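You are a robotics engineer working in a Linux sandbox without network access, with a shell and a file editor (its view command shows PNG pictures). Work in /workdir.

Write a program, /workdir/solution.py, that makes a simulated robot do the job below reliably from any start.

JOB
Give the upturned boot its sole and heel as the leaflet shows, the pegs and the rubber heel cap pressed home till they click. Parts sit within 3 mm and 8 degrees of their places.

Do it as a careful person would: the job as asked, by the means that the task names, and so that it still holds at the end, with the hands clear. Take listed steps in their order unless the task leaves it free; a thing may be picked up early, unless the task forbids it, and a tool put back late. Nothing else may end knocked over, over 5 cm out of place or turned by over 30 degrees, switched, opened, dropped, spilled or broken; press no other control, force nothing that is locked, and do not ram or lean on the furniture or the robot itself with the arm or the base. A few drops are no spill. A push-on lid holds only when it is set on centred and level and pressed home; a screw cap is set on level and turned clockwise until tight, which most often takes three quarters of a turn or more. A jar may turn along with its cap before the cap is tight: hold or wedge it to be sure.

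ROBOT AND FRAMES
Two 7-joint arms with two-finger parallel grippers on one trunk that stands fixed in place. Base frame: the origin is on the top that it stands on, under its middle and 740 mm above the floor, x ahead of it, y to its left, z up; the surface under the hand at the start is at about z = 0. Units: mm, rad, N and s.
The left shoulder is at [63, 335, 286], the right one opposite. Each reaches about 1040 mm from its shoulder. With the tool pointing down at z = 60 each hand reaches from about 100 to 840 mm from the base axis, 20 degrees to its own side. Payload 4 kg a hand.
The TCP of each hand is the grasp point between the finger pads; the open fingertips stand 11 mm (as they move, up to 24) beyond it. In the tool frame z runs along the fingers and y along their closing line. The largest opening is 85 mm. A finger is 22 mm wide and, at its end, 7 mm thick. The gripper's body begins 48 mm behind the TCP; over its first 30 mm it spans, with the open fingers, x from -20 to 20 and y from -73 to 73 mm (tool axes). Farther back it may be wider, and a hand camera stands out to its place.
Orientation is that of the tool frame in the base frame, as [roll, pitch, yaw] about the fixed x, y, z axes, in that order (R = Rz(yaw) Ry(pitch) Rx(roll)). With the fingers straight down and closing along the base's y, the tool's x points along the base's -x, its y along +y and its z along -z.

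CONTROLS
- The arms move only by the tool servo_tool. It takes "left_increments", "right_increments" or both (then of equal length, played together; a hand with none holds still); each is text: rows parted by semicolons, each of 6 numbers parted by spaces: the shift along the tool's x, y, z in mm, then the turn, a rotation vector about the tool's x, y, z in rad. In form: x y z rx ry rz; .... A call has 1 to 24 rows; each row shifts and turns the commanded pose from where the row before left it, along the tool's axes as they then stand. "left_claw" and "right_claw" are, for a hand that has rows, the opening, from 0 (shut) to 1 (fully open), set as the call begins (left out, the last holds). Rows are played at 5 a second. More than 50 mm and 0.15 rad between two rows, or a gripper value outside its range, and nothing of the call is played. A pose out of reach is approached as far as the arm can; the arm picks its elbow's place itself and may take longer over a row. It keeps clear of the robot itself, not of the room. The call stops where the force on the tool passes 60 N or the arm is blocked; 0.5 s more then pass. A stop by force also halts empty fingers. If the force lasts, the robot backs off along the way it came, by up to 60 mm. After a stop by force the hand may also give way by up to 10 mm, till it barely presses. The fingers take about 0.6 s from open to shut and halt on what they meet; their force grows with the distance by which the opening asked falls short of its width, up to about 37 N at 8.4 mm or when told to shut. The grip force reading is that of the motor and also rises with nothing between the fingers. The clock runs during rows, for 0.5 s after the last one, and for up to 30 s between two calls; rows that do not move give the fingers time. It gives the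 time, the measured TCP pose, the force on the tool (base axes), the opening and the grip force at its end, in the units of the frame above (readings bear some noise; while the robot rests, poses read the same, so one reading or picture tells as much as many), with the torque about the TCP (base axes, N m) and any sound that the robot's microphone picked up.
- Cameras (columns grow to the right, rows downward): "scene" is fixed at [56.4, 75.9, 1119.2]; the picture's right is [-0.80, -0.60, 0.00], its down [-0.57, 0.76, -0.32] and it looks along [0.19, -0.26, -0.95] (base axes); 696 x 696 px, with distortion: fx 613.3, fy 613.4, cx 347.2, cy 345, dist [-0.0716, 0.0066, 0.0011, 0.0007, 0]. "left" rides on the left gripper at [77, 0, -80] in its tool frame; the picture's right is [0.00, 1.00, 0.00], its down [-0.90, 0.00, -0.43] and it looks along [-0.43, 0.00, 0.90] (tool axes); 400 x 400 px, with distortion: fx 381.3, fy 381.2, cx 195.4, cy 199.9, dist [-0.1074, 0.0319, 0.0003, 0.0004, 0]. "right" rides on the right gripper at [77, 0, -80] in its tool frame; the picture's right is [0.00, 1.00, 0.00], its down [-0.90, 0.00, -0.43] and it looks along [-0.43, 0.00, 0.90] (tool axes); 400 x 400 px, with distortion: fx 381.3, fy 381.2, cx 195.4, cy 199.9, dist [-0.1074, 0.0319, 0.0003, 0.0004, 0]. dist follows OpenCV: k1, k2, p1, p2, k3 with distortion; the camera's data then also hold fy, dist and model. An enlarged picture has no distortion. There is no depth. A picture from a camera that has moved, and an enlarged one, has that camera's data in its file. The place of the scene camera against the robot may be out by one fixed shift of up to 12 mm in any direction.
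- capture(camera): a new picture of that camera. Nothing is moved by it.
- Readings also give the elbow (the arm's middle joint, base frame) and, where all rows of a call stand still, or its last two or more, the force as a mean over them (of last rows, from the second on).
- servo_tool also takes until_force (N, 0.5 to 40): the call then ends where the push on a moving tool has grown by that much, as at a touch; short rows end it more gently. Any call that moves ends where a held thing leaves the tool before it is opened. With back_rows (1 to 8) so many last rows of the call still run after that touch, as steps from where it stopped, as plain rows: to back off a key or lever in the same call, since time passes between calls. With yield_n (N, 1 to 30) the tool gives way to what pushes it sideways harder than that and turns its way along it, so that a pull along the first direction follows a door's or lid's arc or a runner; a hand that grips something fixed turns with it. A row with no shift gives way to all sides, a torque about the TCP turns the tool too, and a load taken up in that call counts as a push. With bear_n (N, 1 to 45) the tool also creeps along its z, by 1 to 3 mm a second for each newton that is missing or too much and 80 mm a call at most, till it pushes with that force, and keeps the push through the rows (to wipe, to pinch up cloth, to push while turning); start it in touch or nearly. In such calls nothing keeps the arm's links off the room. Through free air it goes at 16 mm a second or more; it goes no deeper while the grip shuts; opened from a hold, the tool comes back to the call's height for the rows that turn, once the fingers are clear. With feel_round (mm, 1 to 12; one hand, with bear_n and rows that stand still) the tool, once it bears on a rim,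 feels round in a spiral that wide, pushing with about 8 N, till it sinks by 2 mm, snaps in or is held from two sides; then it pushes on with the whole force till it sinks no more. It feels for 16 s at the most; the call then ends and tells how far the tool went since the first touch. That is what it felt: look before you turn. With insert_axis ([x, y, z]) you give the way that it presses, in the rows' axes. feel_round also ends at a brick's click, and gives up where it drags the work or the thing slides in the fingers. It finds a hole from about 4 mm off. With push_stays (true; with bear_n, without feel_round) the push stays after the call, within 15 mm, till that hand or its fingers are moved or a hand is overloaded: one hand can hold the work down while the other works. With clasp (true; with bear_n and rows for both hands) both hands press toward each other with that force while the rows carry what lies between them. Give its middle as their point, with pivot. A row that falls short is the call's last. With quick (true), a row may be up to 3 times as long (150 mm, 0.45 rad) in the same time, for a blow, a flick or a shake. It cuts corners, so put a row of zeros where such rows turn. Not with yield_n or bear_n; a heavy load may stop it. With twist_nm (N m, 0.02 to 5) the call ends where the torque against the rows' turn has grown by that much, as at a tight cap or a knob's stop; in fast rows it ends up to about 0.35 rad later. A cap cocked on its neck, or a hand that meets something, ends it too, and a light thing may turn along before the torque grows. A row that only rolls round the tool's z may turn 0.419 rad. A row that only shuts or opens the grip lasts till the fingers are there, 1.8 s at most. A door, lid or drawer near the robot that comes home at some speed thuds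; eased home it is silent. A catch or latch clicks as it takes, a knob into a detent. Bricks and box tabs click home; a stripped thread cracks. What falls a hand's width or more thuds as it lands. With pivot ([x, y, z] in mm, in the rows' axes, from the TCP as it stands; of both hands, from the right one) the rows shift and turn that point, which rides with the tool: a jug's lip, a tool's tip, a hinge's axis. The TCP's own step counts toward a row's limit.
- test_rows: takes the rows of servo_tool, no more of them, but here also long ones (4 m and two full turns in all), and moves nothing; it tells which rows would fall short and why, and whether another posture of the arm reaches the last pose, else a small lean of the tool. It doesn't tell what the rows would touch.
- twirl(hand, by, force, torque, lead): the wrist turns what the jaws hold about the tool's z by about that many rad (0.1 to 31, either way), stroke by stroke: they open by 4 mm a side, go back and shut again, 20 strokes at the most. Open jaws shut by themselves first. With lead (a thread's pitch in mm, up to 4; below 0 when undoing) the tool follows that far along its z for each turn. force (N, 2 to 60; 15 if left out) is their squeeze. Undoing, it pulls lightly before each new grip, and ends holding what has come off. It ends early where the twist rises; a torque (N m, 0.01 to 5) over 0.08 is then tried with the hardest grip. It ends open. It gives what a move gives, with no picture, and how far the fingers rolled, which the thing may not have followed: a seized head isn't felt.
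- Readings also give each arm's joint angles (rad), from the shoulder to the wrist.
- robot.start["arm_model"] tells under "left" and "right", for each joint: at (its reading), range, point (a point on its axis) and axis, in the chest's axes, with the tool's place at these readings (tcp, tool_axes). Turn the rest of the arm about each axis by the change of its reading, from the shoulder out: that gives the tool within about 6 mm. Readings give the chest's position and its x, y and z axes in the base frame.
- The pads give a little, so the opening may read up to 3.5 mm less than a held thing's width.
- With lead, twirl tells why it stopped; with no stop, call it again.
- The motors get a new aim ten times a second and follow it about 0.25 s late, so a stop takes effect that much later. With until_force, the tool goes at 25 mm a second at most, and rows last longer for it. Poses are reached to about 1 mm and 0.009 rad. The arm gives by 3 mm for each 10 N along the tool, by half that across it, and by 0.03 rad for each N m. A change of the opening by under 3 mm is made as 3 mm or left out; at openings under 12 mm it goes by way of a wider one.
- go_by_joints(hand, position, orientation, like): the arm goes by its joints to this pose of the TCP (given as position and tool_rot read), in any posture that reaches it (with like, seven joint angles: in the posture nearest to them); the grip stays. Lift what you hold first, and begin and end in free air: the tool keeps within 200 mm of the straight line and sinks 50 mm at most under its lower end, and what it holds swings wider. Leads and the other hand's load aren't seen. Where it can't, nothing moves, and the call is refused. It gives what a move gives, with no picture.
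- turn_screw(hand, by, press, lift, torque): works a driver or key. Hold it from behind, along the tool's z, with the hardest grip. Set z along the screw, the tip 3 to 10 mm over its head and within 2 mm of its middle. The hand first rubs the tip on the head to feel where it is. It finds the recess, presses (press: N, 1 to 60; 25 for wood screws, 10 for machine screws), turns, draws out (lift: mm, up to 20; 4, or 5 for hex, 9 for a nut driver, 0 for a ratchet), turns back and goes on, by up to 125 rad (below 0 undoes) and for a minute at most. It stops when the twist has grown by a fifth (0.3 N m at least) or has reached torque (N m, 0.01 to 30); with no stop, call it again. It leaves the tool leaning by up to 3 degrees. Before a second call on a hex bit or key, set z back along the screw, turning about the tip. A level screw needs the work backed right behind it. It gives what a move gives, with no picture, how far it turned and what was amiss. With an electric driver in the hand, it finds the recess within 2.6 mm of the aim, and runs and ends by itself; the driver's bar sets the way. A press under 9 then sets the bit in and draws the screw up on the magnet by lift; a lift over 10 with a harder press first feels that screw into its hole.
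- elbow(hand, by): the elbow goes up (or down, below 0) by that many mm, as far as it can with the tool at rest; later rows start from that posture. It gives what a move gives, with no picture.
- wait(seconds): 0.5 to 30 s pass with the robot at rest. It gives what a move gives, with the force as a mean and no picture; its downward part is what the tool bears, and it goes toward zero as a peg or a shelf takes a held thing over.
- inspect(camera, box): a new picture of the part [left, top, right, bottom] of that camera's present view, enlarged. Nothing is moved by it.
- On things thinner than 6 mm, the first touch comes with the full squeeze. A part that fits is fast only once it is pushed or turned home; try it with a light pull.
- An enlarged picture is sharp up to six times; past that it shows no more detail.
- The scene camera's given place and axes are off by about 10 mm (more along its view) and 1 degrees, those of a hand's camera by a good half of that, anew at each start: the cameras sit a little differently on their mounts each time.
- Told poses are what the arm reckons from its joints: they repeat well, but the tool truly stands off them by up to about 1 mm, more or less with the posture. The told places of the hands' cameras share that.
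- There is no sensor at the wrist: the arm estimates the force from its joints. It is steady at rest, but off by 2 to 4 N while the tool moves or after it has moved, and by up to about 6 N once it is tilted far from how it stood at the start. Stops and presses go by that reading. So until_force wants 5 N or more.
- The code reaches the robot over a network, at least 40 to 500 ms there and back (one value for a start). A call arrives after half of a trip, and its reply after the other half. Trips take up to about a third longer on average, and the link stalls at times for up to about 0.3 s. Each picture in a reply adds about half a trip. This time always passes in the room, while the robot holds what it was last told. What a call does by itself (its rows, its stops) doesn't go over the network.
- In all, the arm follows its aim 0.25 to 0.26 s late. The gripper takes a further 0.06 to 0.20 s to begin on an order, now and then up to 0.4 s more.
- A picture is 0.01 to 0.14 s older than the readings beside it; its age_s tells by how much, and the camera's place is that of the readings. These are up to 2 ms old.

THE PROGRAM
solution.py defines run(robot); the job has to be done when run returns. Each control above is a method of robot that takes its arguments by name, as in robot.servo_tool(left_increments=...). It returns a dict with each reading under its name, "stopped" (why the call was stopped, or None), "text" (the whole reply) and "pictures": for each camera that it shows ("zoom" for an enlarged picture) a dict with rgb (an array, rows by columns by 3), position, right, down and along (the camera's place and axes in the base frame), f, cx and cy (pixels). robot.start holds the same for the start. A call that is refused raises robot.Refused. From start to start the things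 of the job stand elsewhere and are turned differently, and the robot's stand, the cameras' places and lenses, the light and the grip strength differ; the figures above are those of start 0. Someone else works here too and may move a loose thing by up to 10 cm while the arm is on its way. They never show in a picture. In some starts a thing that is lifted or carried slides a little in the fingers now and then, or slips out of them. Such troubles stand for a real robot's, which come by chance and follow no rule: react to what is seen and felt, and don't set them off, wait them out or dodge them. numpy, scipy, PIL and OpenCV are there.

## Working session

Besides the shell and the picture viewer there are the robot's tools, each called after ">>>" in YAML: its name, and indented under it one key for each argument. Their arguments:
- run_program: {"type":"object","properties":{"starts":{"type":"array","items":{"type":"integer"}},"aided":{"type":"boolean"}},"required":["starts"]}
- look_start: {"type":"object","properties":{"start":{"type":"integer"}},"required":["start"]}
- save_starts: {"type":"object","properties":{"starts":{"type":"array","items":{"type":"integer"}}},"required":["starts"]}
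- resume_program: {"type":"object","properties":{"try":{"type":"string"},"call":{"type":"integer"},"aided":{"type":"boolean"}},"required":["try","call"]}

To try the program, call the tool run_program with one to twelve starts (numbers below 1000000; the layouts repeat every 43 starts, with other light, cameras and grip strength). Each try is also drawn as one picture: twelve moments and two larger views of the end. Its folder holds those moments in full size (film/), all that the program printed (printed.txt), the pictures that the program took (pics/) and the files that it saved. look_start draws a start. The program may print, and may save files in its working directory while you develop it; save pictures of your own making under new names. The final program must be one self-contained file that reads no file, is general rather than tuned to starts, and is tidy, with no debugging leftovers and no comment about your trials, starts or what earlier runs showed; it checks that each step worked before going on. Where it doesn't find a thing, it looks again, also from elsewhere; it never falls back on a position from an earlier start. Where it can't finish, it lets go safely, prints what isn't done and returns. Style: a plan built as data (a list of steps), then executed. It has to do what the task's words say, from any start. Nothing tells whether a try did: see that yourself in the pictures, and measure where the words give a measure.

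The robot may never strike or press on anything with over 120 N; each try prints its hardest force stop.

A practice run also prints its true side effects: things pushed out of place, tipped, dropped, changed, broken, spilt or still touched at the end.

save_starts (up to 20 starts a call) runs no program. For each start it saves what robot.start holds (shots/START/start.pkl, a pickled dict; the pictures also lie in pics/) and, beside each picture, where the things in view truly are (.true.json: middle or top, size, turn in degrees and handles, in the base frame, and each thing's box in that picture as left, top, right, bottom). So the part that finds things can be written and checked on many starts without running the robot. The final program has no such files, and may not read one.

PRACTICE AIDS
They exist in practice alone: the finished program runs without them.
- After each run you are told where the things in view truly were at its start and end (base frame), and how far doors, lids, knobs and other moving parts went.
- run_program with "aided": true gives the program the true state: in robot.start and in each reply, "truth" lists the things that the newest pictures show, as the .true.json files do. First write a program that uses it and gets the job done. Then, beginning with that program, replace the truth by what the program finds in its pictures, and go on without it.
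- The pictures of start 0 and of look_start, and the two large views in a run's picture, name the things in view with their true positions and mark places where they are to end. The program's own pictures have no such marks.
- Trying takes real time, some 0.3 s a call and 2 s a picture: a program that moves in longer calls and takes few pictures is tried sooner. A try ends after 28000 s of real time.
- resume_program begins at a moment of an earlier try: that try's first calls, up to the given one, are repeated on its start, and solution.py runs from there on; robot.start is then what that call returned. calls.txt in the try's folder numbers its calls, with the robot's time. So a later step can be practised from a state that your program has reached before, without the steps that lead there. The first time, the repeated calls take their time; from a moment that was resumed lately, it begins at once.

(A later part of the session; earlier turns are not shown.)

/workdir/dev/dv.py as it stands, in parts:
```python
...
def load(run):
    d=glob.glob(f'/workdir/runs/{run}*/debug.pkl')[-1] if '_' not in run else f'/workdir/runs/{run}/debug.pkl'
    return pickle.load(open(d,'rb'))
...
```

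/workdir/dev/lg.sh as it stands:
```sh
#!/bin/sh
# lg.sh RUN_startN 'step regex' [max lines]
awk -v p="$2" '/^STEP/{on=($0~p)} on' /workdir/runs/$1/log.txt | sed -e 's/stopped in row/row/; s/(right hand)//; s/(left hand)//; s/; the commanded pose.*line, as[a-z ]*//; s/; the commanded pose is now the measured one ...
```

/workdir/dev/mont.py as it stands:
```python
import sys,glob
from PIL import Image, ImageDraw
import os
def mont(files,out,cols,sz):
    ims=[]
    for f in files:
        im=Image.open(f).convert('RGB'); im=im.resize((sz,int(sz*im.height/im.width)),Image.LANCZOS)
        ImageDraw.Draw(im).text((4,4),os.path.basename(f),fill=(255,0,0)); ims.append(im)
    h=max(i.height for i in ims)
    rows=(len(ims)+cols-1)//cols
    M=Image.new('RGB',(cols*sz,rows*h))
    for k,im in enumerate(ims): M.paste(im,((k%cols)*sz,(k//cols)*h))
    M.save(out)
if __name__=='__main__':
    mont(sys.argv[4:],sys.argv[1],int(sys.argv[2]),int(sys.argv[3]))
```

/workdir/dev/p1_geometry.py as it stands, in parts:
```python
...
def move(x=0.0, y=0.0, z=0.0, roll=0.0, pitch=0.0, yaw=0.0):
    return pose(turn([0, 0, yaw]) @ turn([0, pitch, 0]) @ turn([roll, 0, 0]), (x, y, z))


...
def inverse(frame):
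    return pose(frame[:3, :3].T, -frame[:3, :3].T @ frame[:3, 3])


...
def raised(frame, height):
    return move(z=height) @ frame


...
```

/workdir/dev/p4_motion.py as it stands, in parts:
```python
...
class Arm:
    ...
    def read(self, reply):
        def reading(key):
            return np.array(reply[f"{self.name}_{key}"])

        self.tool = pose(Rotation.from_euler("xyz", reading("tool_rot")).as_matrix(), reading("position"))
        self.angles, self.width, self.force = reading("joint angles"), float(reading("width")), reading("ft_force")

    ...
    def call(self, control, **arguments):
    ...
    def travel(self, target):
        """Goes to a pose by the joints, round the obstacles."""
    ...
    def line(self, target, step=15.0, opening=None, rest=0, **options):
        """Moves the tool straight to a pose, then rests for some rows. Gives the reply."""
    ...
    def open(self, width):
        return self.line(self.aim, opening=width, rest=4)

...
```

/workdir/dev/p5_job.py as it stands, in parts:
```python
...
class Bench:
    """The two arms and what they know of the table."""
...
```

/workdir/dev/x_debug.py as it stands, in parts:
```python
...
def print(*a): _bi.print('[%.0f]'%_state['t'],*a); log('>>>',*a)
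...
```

```bash
cd /workdir; d=$(ls -d runs/*_start13 | tail -1); python3 dev/mont.py pics/a.png 3 400 $d/pics/*left.png
```

```text
(no output)
```

View /workdir/pics/a.png

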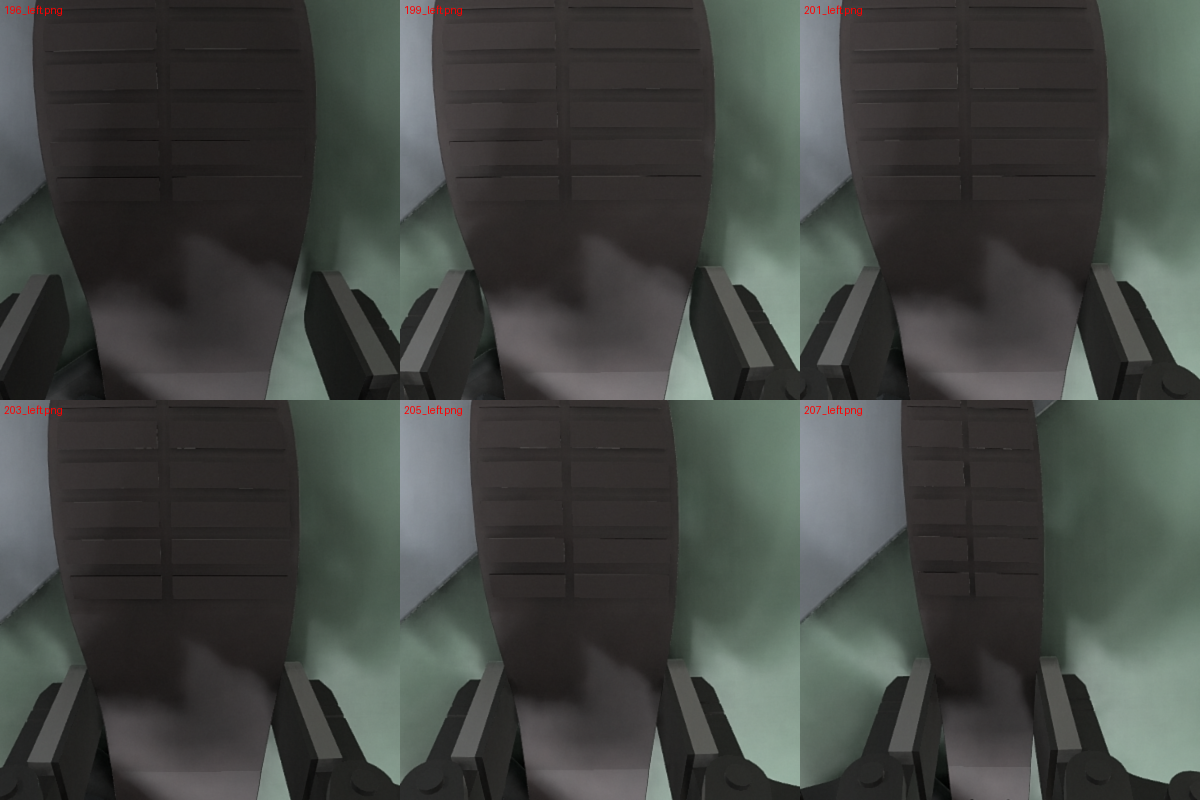

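```bash
cd /workdir; dev/lg.sh 017_start17 'outsole' 22 170; grep -c . runs/017_start13/log.txt; dev/lg.sh 017_start13 'outsole' 200 170 | grep "grip\|opening': 0.0"; cat > solution.py <<'EOF'
def say(tag,r):
    print(tag,r["t"],r["left_position"],r["left_ft_force"],r["left_width"],r["left_grip_force"],r["stopped"],r.get("heard"))
def run(robot):
    Z=";".join(["0 0 0 0 0 0"]*4)
    for dz in (-1.5,-1.5,-1.5,-1.5):
        r=robot.servo_tool(left_increments="0 0 %f 0 0 0;"%dz+Z,left_claw=70/85)
        r=robot.servo_tool(left_increments=Z,left_claw=0); say(dz,r)
        r=robot.servo_tool(left_increments=Z,left_claw=70/85)
    r=robot.servo_tool(left_increments="0 0 6 0 0 0;"+Z,left_claw=70/85)
    r=robot.servo_tool(left_increments=Z,left_claw=52/85); say(52,r)
    r=robot.servo_tool(left_increments="0 0 -10 0 0 0;"*4+Z); say("up",r)
    robot.capture(camera="left")
    r=robot.wait(seconds=15); say("wait",r)
    robot.capture(camera="left")
    r=robot.servo_tool(left_increments=Z,left_claw=0); say(0,r)
    robot.capture(camera="left")
    r=robot.wait(seconds=15); say("wait",r)
    r=robot.servo_tool(left_increments=Z,left_claw=53/85); say(53,r)
    robot.capture(camera="left")
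EOF
```

```text
STEP rubber outsole
 r travel t480 #238 [ 293.9 -195. 330. ] err [-0.07 0.07 0.1 0.09 0.23 0.09] w67.3 F[-1. -0. -1.] 
 l travel t485 #239 [282.4 296.1 212.4] err [-0.31 -0.16 0.11 -0.04 -0. 0.19] w85.3 F[ 1. -1. 1.] 
 fit74 OUTSOLE p[68] (243.32 244.92 -0.42 | -2.96 -4.09 51.59) sup 0.90 moved [-5.59 -0.19 0.58 -3.05 -4.03 -2.51]
 grip right (51.86 -1.24 20.95 | 180.00 9.77 180.00) cost 0.0
 l travel t491 #241 [389.2 520. 660. ] err [ 0.08 -0.27 -0.19 -0.26 -0.29 0.07] w85.3 F[ 1. -2. 1.] 
 r travel t502 #243 [266.1 277.2 67.8] err [ 0.5 -0.36 0.35 0.2 -0.23 0.23] w67.3 F[-1. 0. -1.] 
 r line t503 #244 [266.1 277.2 67.8] err [ 0.32 -0.47 -0.11 0.2 -0.23 0.23] w67.3 F[-1. 0. -1.] {'opening': 67.7} 
 fit75 OUTSOLE p[68, 69] (244.26 246.37 0.03 | -3.23 -2.82 51.64) sup 0.89 moved [ 1.98 0.36 -1.43 -0.27 1.26 0.11]
 r line t505 #246 [271.9 283.1 45. ] err [ 0.32 0.2 -0.1 0.2 -0.03 -0.08] w67.3 F[-2. -2. -0.] {'until_force': 15.0} 
 r line t507 #247 [275.8 286.1 23.5] err [-0.17 -0.24 0.61 0.2 -0.14 -0.08] w67.3 F[-1. -1. 0.] {'until_force': 8.0} 
 r line t509 #248 [275.8 286.1 23.5] err [-1.03 -0.41 -1.34 0.1 -0.14 -0.02] w55.7 F[ 0. -1. 2.] {'opening': 0.0} 
 r line t511 #249 [275.8 286.1 73.5] err [-0.61 0.39 -0.35 0.1 -0.03 -0.03] w55.7 F[-1. -0. -1.] 
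 fit76 OUTSOLE p[70] (244.81 246.45 49.88 | -3.72 -2.06 52.33) sup 0.93 moved [ 0.79 -0.07 -0.11 -0.46 0.61 0.72]
 r travel t521 #252 [315.3 75.1 211.4] err [-0.12 0.7 0.43 0.04 0.03 -0.07] w55.7 F[-2. 0. -2.] 
 fit77 OUTSOLE p[71] (316.46 126.93 188.95 | -0.31 0.21 -90.13) sup 0.98 moved [-0.27 -0.9 -0.08 -0.26 0.17 0. ]
 r line t522 #254 [316.2 74.9 195.4] err [ 0.19 -0.36 0.36 0.27 0.2 -0.23] w55.7 F[-2. -0. -1.] {'until_force': 8.0} 
 r line t526 #255 [316.2 74.9 170.2] err [ 0.96 0.52 1.1 0.12 -0.2 -0.12] w55.7 F[-1. -0. -2.] {'until_force': 6.0} 
 r line t528 #256 [316.2 74.9 170.2] err [ 0.96 0.62 1.11 0.12 -0.2 -0.12] w65.2 F[-0. -0. -1.] {'opening': 64.7} 
 r line t529 #257 [316.2 74.9 215.2] err [-0.04 0.05 0.17 0.12 -0.14 -0.12] w65.2 F[-0. 0. -2.] 
 fit78 OUTSOLE p[72] (317.37 127.48 145.57 | -0.03 -0.08 -89.96) sup 0.90 moved [-0.68 0.91 -0.97 -0.03 -0.08 0.23]
266
 grip left (62.96 -0.93 22.27 | 180.00 -9.77 0.00) cost 1.9
 l line t366 #164 [362.1 99.4 28.3] err [ 0.39 0.23 -0.38 -0.01 0.07 -0.04] w28.9 F[ 1. -1. 1.] {'opening': 0.0} 
 grip left (55.33 -1.24 21.24 | 180.00 0.23 0.00) cost 2.8
 l line t382 #174 [358.1 93.5 27.9] err [ 0.09 0.54 -0.67 0.09 -0. 0.18] w27.2 F[-1. -2. 2.] {'opening': 0.0} 
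 grip left (112.00 0.75 25.73 | 180.00 0.00 180.00) cost 3.0
 l line t404 #184 [392. 139.3 29.2] err [ 0.07 0.57 -1.4 -0.39 0.01 -0.4 ] w32.0 F[-2. -0. 5.] {'opening': 0.0} 
 grip left (66.33 -0.93 22.56 | 180.00 0.23 0.00) cost 3.1
 l line t428 #194 [364.3 102.3 28.4] err [ 0.02 0.44 -0.02 0.06 -0.08 -0.05] w28.9 F[-0. -1. 2.] {'opening': 0.0} 
 grip left (62.96 -0.93 22.27 | 180.00 -9.77 0.00) cost 1.9
 l line t446 #204 [362.7 99.3 28.2] err [ 0.07 0.15 -1.54 0.09 0.12 0.01] w28.9 F[-1. -0. 5.] {'opening': 0.0} 
 grip left (69.71 -0.93 22.25 | 180.00 -10.23 180.00) cost 2.9
 l line t473 #215 [366.6 105.4 27.6] err [ 0.01 -0.22 -0.17 0.05 0.07 0.16] w29.2 F[-0. -1. 2.] {'opening': 0.0} 
 grip left (41.83 -0.90 18.92 | 180.00 4.77 0.00) cost 3.4
 l line t497 #225 [349.9 82.9 25.7] err [ 0.05 0.89 -0.33 0.01 0.15 -0.1 ] w26.9 F[-1. 0. 3.] {'opening': 0.0} 
 grip left (58.81 -1.24 20.93 | 180.00 -10.23 180.00) cost 2.5
 l line t521 #236 [361.6 96.6 26.8] err [ 0.02 -0.47 -0.88 0.45 0.05 0.03] w27.5 F[-0. -0. 1.] {'opening': 0.0} 
```

>>> resume_program:
  try: "017_start13"
  call: 163

```text
start 13: the program ran to its end; ended at 427 s after 23 calls; force stops 0; side effects: none; picture: runs/019_start13/film.png
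truly, at the start (base frame, mm): leather midsole middle [143.0, 114.0, 7.0], turned 12.0 degrees; rubber outsole middle [370.0, 113.0, 14.0], turned 51.0 degrees; brown heel lift middle [411.0, -382.0, 19.0], turned -86.0 degrees; cream heel lift middle [399.0, -213.0, 19.0], turned -86.0 degrees; red heel lift middle [405.0, -298.0, 19.0], turned -86.0 degrees; steel shank middle [300.0, -220.0, 19.0], turned -86.0 degrees; cork filler middle [306.0, -305.0, 19.0], turned -86.0 degrees; beech peg middle [76.0, -158.0, 21.0], turned -74.0 degrees; beech peg middle [86.0, -197.0, 21.0], turned -74.0 degrees; beech peg middle [97.0, -235.0, 21.0], turned -74.0 degrees; rubber heel cap middle [311.0, -390.0, 21.0], turned -86.0 degrees; leaflet middle [591.0, 88.0, 133.0], turned -90.0 degrees; heel board middle [351.0, -302.0, 9.0], turned -86.0 degrees; spindle middle [346.0, -856.0, 24.0], turned -90.0 degrees
truly, at the end (base frame, mm): leather midsole middle [267.0, -4.0, 150.0], turned -90.0 degrees; rubber outsole middle [377.0, 122.0, 9.0], turned 66.0 degrees; brown heel lift middle [411.0, -382.0, 19.0], turned -86.0 degrees; cream heel lift middle [399.0, -213.0, 19.0], turned -86.0 degrees; red heel lift middle [405.0, -298.0, 19.0], turned -86.0 degrees; beech peg middle [255.0, 54.0, 152.0], turned -45.0 degrees; beech peg middle [279.0, 54.0, 152.0], turned -77.0 degrees; beech peg middle [267.0, 76.0, 152.0], turned -120.0 degrees; rubber heel cap middle [311.0, -390.0, 21.0], turned -86.0 degrees; sole board middle [327.0, 267.0, 14.0], turned -90.0 degrees; leaflet middle [591.0, 88.0, 133.0], turned -90.0 degrees; heel board middle [351.0, -302.0, 9.0], turned -86.0 degrees; peg block middle [87.0, -196.0, 8.0], turned -74.0 degrees
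-1.5 367.1 [361.7, 99.0, 30.3] [-1.1, -2.3, 4.0] 28.9 37.0 None None
-1.5 372.5 [362.1, 98.8, 31.0] [-0.3, -0.9, -1.8] 28.6 43.3 None None
-1.5 378.1 [361.7, 98.7, 32.9] [-0.9, -0.9, -0.6] 28.9 39.2 None None
-1.5 383.6 [360.3, 98.7, 39.5] [-4.7, 0.4, 12.7] 0.0 34.0 None None
52 389.4 [362.1, 99.0, 28.3] [0.0, -1.2, 2.8] 52.7 0.8 None None
up 391.5 [360.6, 94.0, 67.4] [0.2, -1.8, -0.8] 52.4 0.1 None None
wait 407.2 [360.7, 94.0, 67.4] [0.1, -1.8, -0.7] 52.4 0.1 None None
0 409.1 [360.6, 94.0, 67.4] [0.2, -1.8, -0.7] 0.0 35.4 None None
wait 424.8 [360.6, 94.0, 67.4] [0.3, -1.8, -0.7] 0.0 35.3 None None
53 426.9 [360.6, 94.0, 67.3] [0.3, -1.8, -0.6] 53.0 0.0 None None
```

```bash
cd /workdir; d=$(ls -d runs/*_start13 | tail -1); python3 dev/mont.py pics/a.png 4 360 $d/pics/*left.png
```

```text
(no output)
```

View /workdir/pics/a.png

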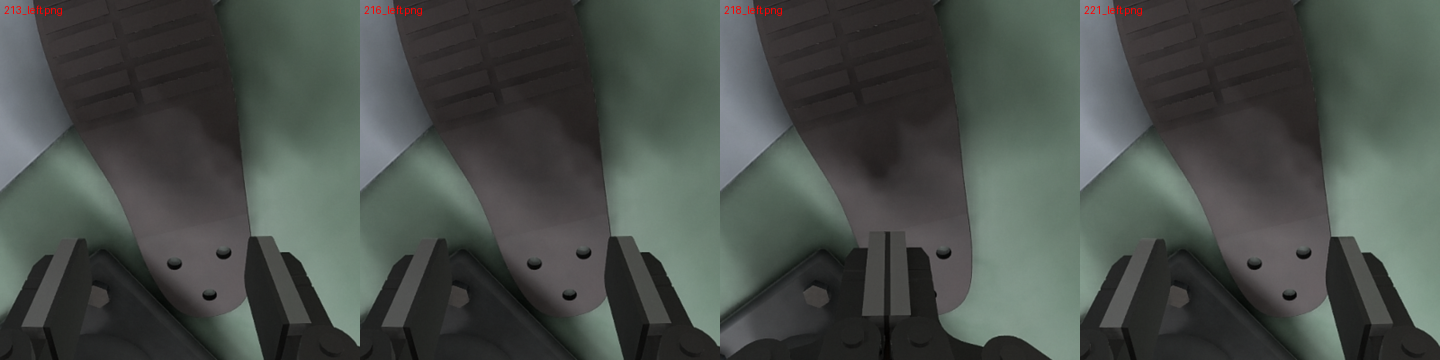

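```bash
cd /workdir; cat > dev/x_exp.py <<'EOF'


import pickle
class Proxy:
    def __init__(s,robot,start): s._r=robot; s.start=start
    def __getattr__(s,k): return getattr(s._r,k)
def run(robot):
    rooms,start=pickle.load(open('/workdir/runs/017_start13/rooms.pkl','rb'))
    st=[r for r in rooms if r['step']=='rubber outsole'][0]
    bench=Bench(Proxy(robot,start)); vars(bench.room).update(st['room']); bench.boots=st['boots']
    for a in bench.arms.values(): a.read(robot.start); a.aim=a.tool
    arm=bench.left
    def say(tag,r): print(tag,r['t'],r['left_position'],r['left_ft_force'],r['left_width'],r['left_grip_force'],r['stopped'],r.get('heard'))
    say('shut',arm.open(0))
    held=inverse(arm.tool)@move(320.68,50.75,8.8,3.06*DEGREE,2.44*DEGREE,51.48*DEGREE)
    say('up',arm.line(raised(arm.aim,50),8))
    say('wait',arm.call('wait',seconds=15))
    robot.capture(camera='left')
    seat=bench.boots['left']@move(z=4)
    for z in (70,):
        arm.travel(raised(seat@inverse(held),z)); print(arm.width)
    robot.capture(camera='left')
    for z in (50,40,32,27,24,21,18,12,6):
        say(z,arm.line(raised(seat@inverse(held),z),3,rest=2))
        if z in (27,12): robot.capture(camera='left')
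EOF
cat dev/p[0-8]_*.py dev/x_exp.py > solution.py
```

```text
(no output)
```

>>> resume_program:
  try: "017_start13"
  call: 163

```text
start 13: the program ran to its end; ended at 407 s after 18 calls; force stops 0; side effects: outsole is still touched; picture: runs/020_start13/film.png
truly, at the start (base frame, mm): leather midsole middle [143.0, 114.0, 7.0], turned 12.0 degrees; rubber outsole middle [370.0, 113.0, 14.0], turned 51.0 degrees; brown heel lift middle [411.0, -382.0, 19.0], turned -86.0 degrees; cream heel lift middle [399.0, -213.0, 19.0], turned -86.0 degrees; red heel lift middle [405.0, -298.0, 19.0], turned -86.0 degrees; steel shank middle [300.0, -220.0, 19.0], turned -86.0 degrees; cork filler middle [306.0, -305.0, 19.0], turned -86.0 degrees; beech peg middle [76.0, -158.0, 21.0], turned -74.0 degrees; beech peg middle [86.0, -197.0, 21.0], turned -74.0 degrees; beech peg middle [97.0, -235.0, 21.0], turned -74.0 degrees; rubber heel cap middle [311.0, -390.0, 21.0], turned -86.0 degrees; leaflet middle [591.0, 88.0, 133.0], turned -90.0 degrees; heel board middle [351.0, -302.0, 9.0], turned -86.0 degrees; spindle middle [346.0, -856.0, 24.0], turned -90.0 degrees
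truly, at the end (base frame, mm): leather midsole middle [267.0, -4.0, 150.0], turned -90.0 degrees; rubber outsole middle [269.0, -10.0, 167.0], turned -91.0 degrees; brown heel lift middle [411.0, -382.0, 19.0], turned -86.0 degrees; cream heel lift middle [399.0, -213.0, 19.0], turned -86.0 degrees; red heel lift middle [405.0, -298.0, 19.0], turned -86.0 degrees; beech peg middle [255.0, 53.0, 152.0], turned -45.0 degrees; beech peg middle [280.0, 53.0, 152.0], turned -77.0 degrees; rubber heel cap middle [311.0, -390.0, 21.0], turned -86.0 degrees; sole board middle [327.0, 267.0, 14.0], turned -90.0 degrees; peg block middle [87.0, -196.0, 8.0], turned -74.0 degrees; heel board middle [351.0, -302.0, 9.0], turned -86.0 degrees; leaflet middle [591.0, 88.0, 133.0], turned -90.0 degrees
shut 365.9 [362.1, 99.1, 28.7] [-1.1, -1.3, 1.1] 28.9 42.2 None None
up 367.9 [362.2, 98.8, 77.8] [-0.7, -0.8, -0.1] 28.9 41.9 None None
wait 383.5 [362.0, 99.0, 78.2] [0.1, -1.2, -0.5] 28.9 41.6 None None
28.6
50 396.3 [266.2, 13.3, 219.4] [-0.9, -1.2, -0.8] 28.6 40.0 None None
40 398.0 [266.3, 13.3, 209.2] [0.2, -1.5, -1.1] 28.6 40.4 None None
32 399.6 [266.2, 13.4, 201.8] [-1.9, -1.5, 0.0] 28.6 40.1 None None
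27 401.0 [266.3, 12.8, 196.3] [-0.9, -1.4, -1.8] 28.6 41.2 None None
24 402.2 [266.4, 12.9, 193.4] [-0.1, -1.7, -1.1] 28.6 40.7 None None
21 403.4 [266.3, 12.7, 190.5] [-1.3, -2.3, -1.5] 28.6 39.8 None None
18 404.6 [266.8, 12.6, 188.9] [-1.1, -1.7, 1.8] 28.6 40.2 None None
12 405.9 [267.0, 12.7, 183.5] [0.6, -1.8, 2.9] 28.6 40.0 None None
6 407.4 [267.5, 11.3, 182.9] [-0.6, -1.1, 15.4] 28.6 40.6 None None
```

```bash
cd /workdir; d=$(ls -d runs/*_start13 | tail -1); python3 dev/mont.py pics/a.png 4 360 $d/pics/*left.png
```

```text
(no output)
```

View /workdir/pics/a.png

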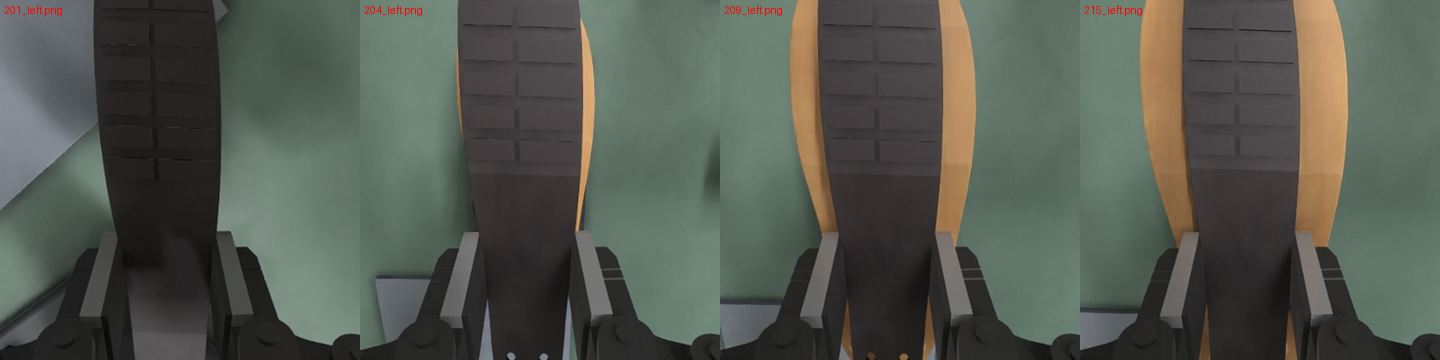

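```bash
cd /workdir && ls && ls dev && cat build.sh && wc -l dev/p*.py
```

```text
__pycache__
build.sh
dev
pics
runs
shots
solution.py
start0
tmp_montage.py
base0.py
boot17.pkl
colstat.py
dv.py
fit1.py
fit2.py
fit3.py
fit4.py
fix17.npy
fix17left.npy
fix17right.npy
holes17.npy
holes17left.npy
holes17right.npy
k0.py
lg.sh
lib.py
mont.py
ortho_scene.py
p1_geometry.py
p2_shapes.py
p3_vision.py
p4_motion.py
p5_job.py
p6_parts.py
p7_steps.py
p8_run.py
refit.py
t1.py
t2.py
t3.py
truth.py
v0.py
vd.py
x_debug.py
x_exp.py
#!/bin/sh
# build.sh [final|exp]
cd /workdir
case "$1" in
final) cat dev/p[0-8]_*.py > solution.py;;
exp) cat dev/p[0-8]_*.py dev/x_exp.py dev/x_debug.py > solution.py;;
*) cat dev/p[0-8]_*.py dev/x_debug.py > solution.py;;
esac
python3 -m py_compile solution.py && wc -l solution.py
   88 dev/p1_geometry.py
  126 dev/p2_shapes.py
  258 dev/p3_vision.py
  331 dev/p4_motion.py
  145 dev/p5_job.py
   89 dev/p6_parts.py
  306 dev/p7_steps.py
   19 dev/p8_run.py
 1362 total
```

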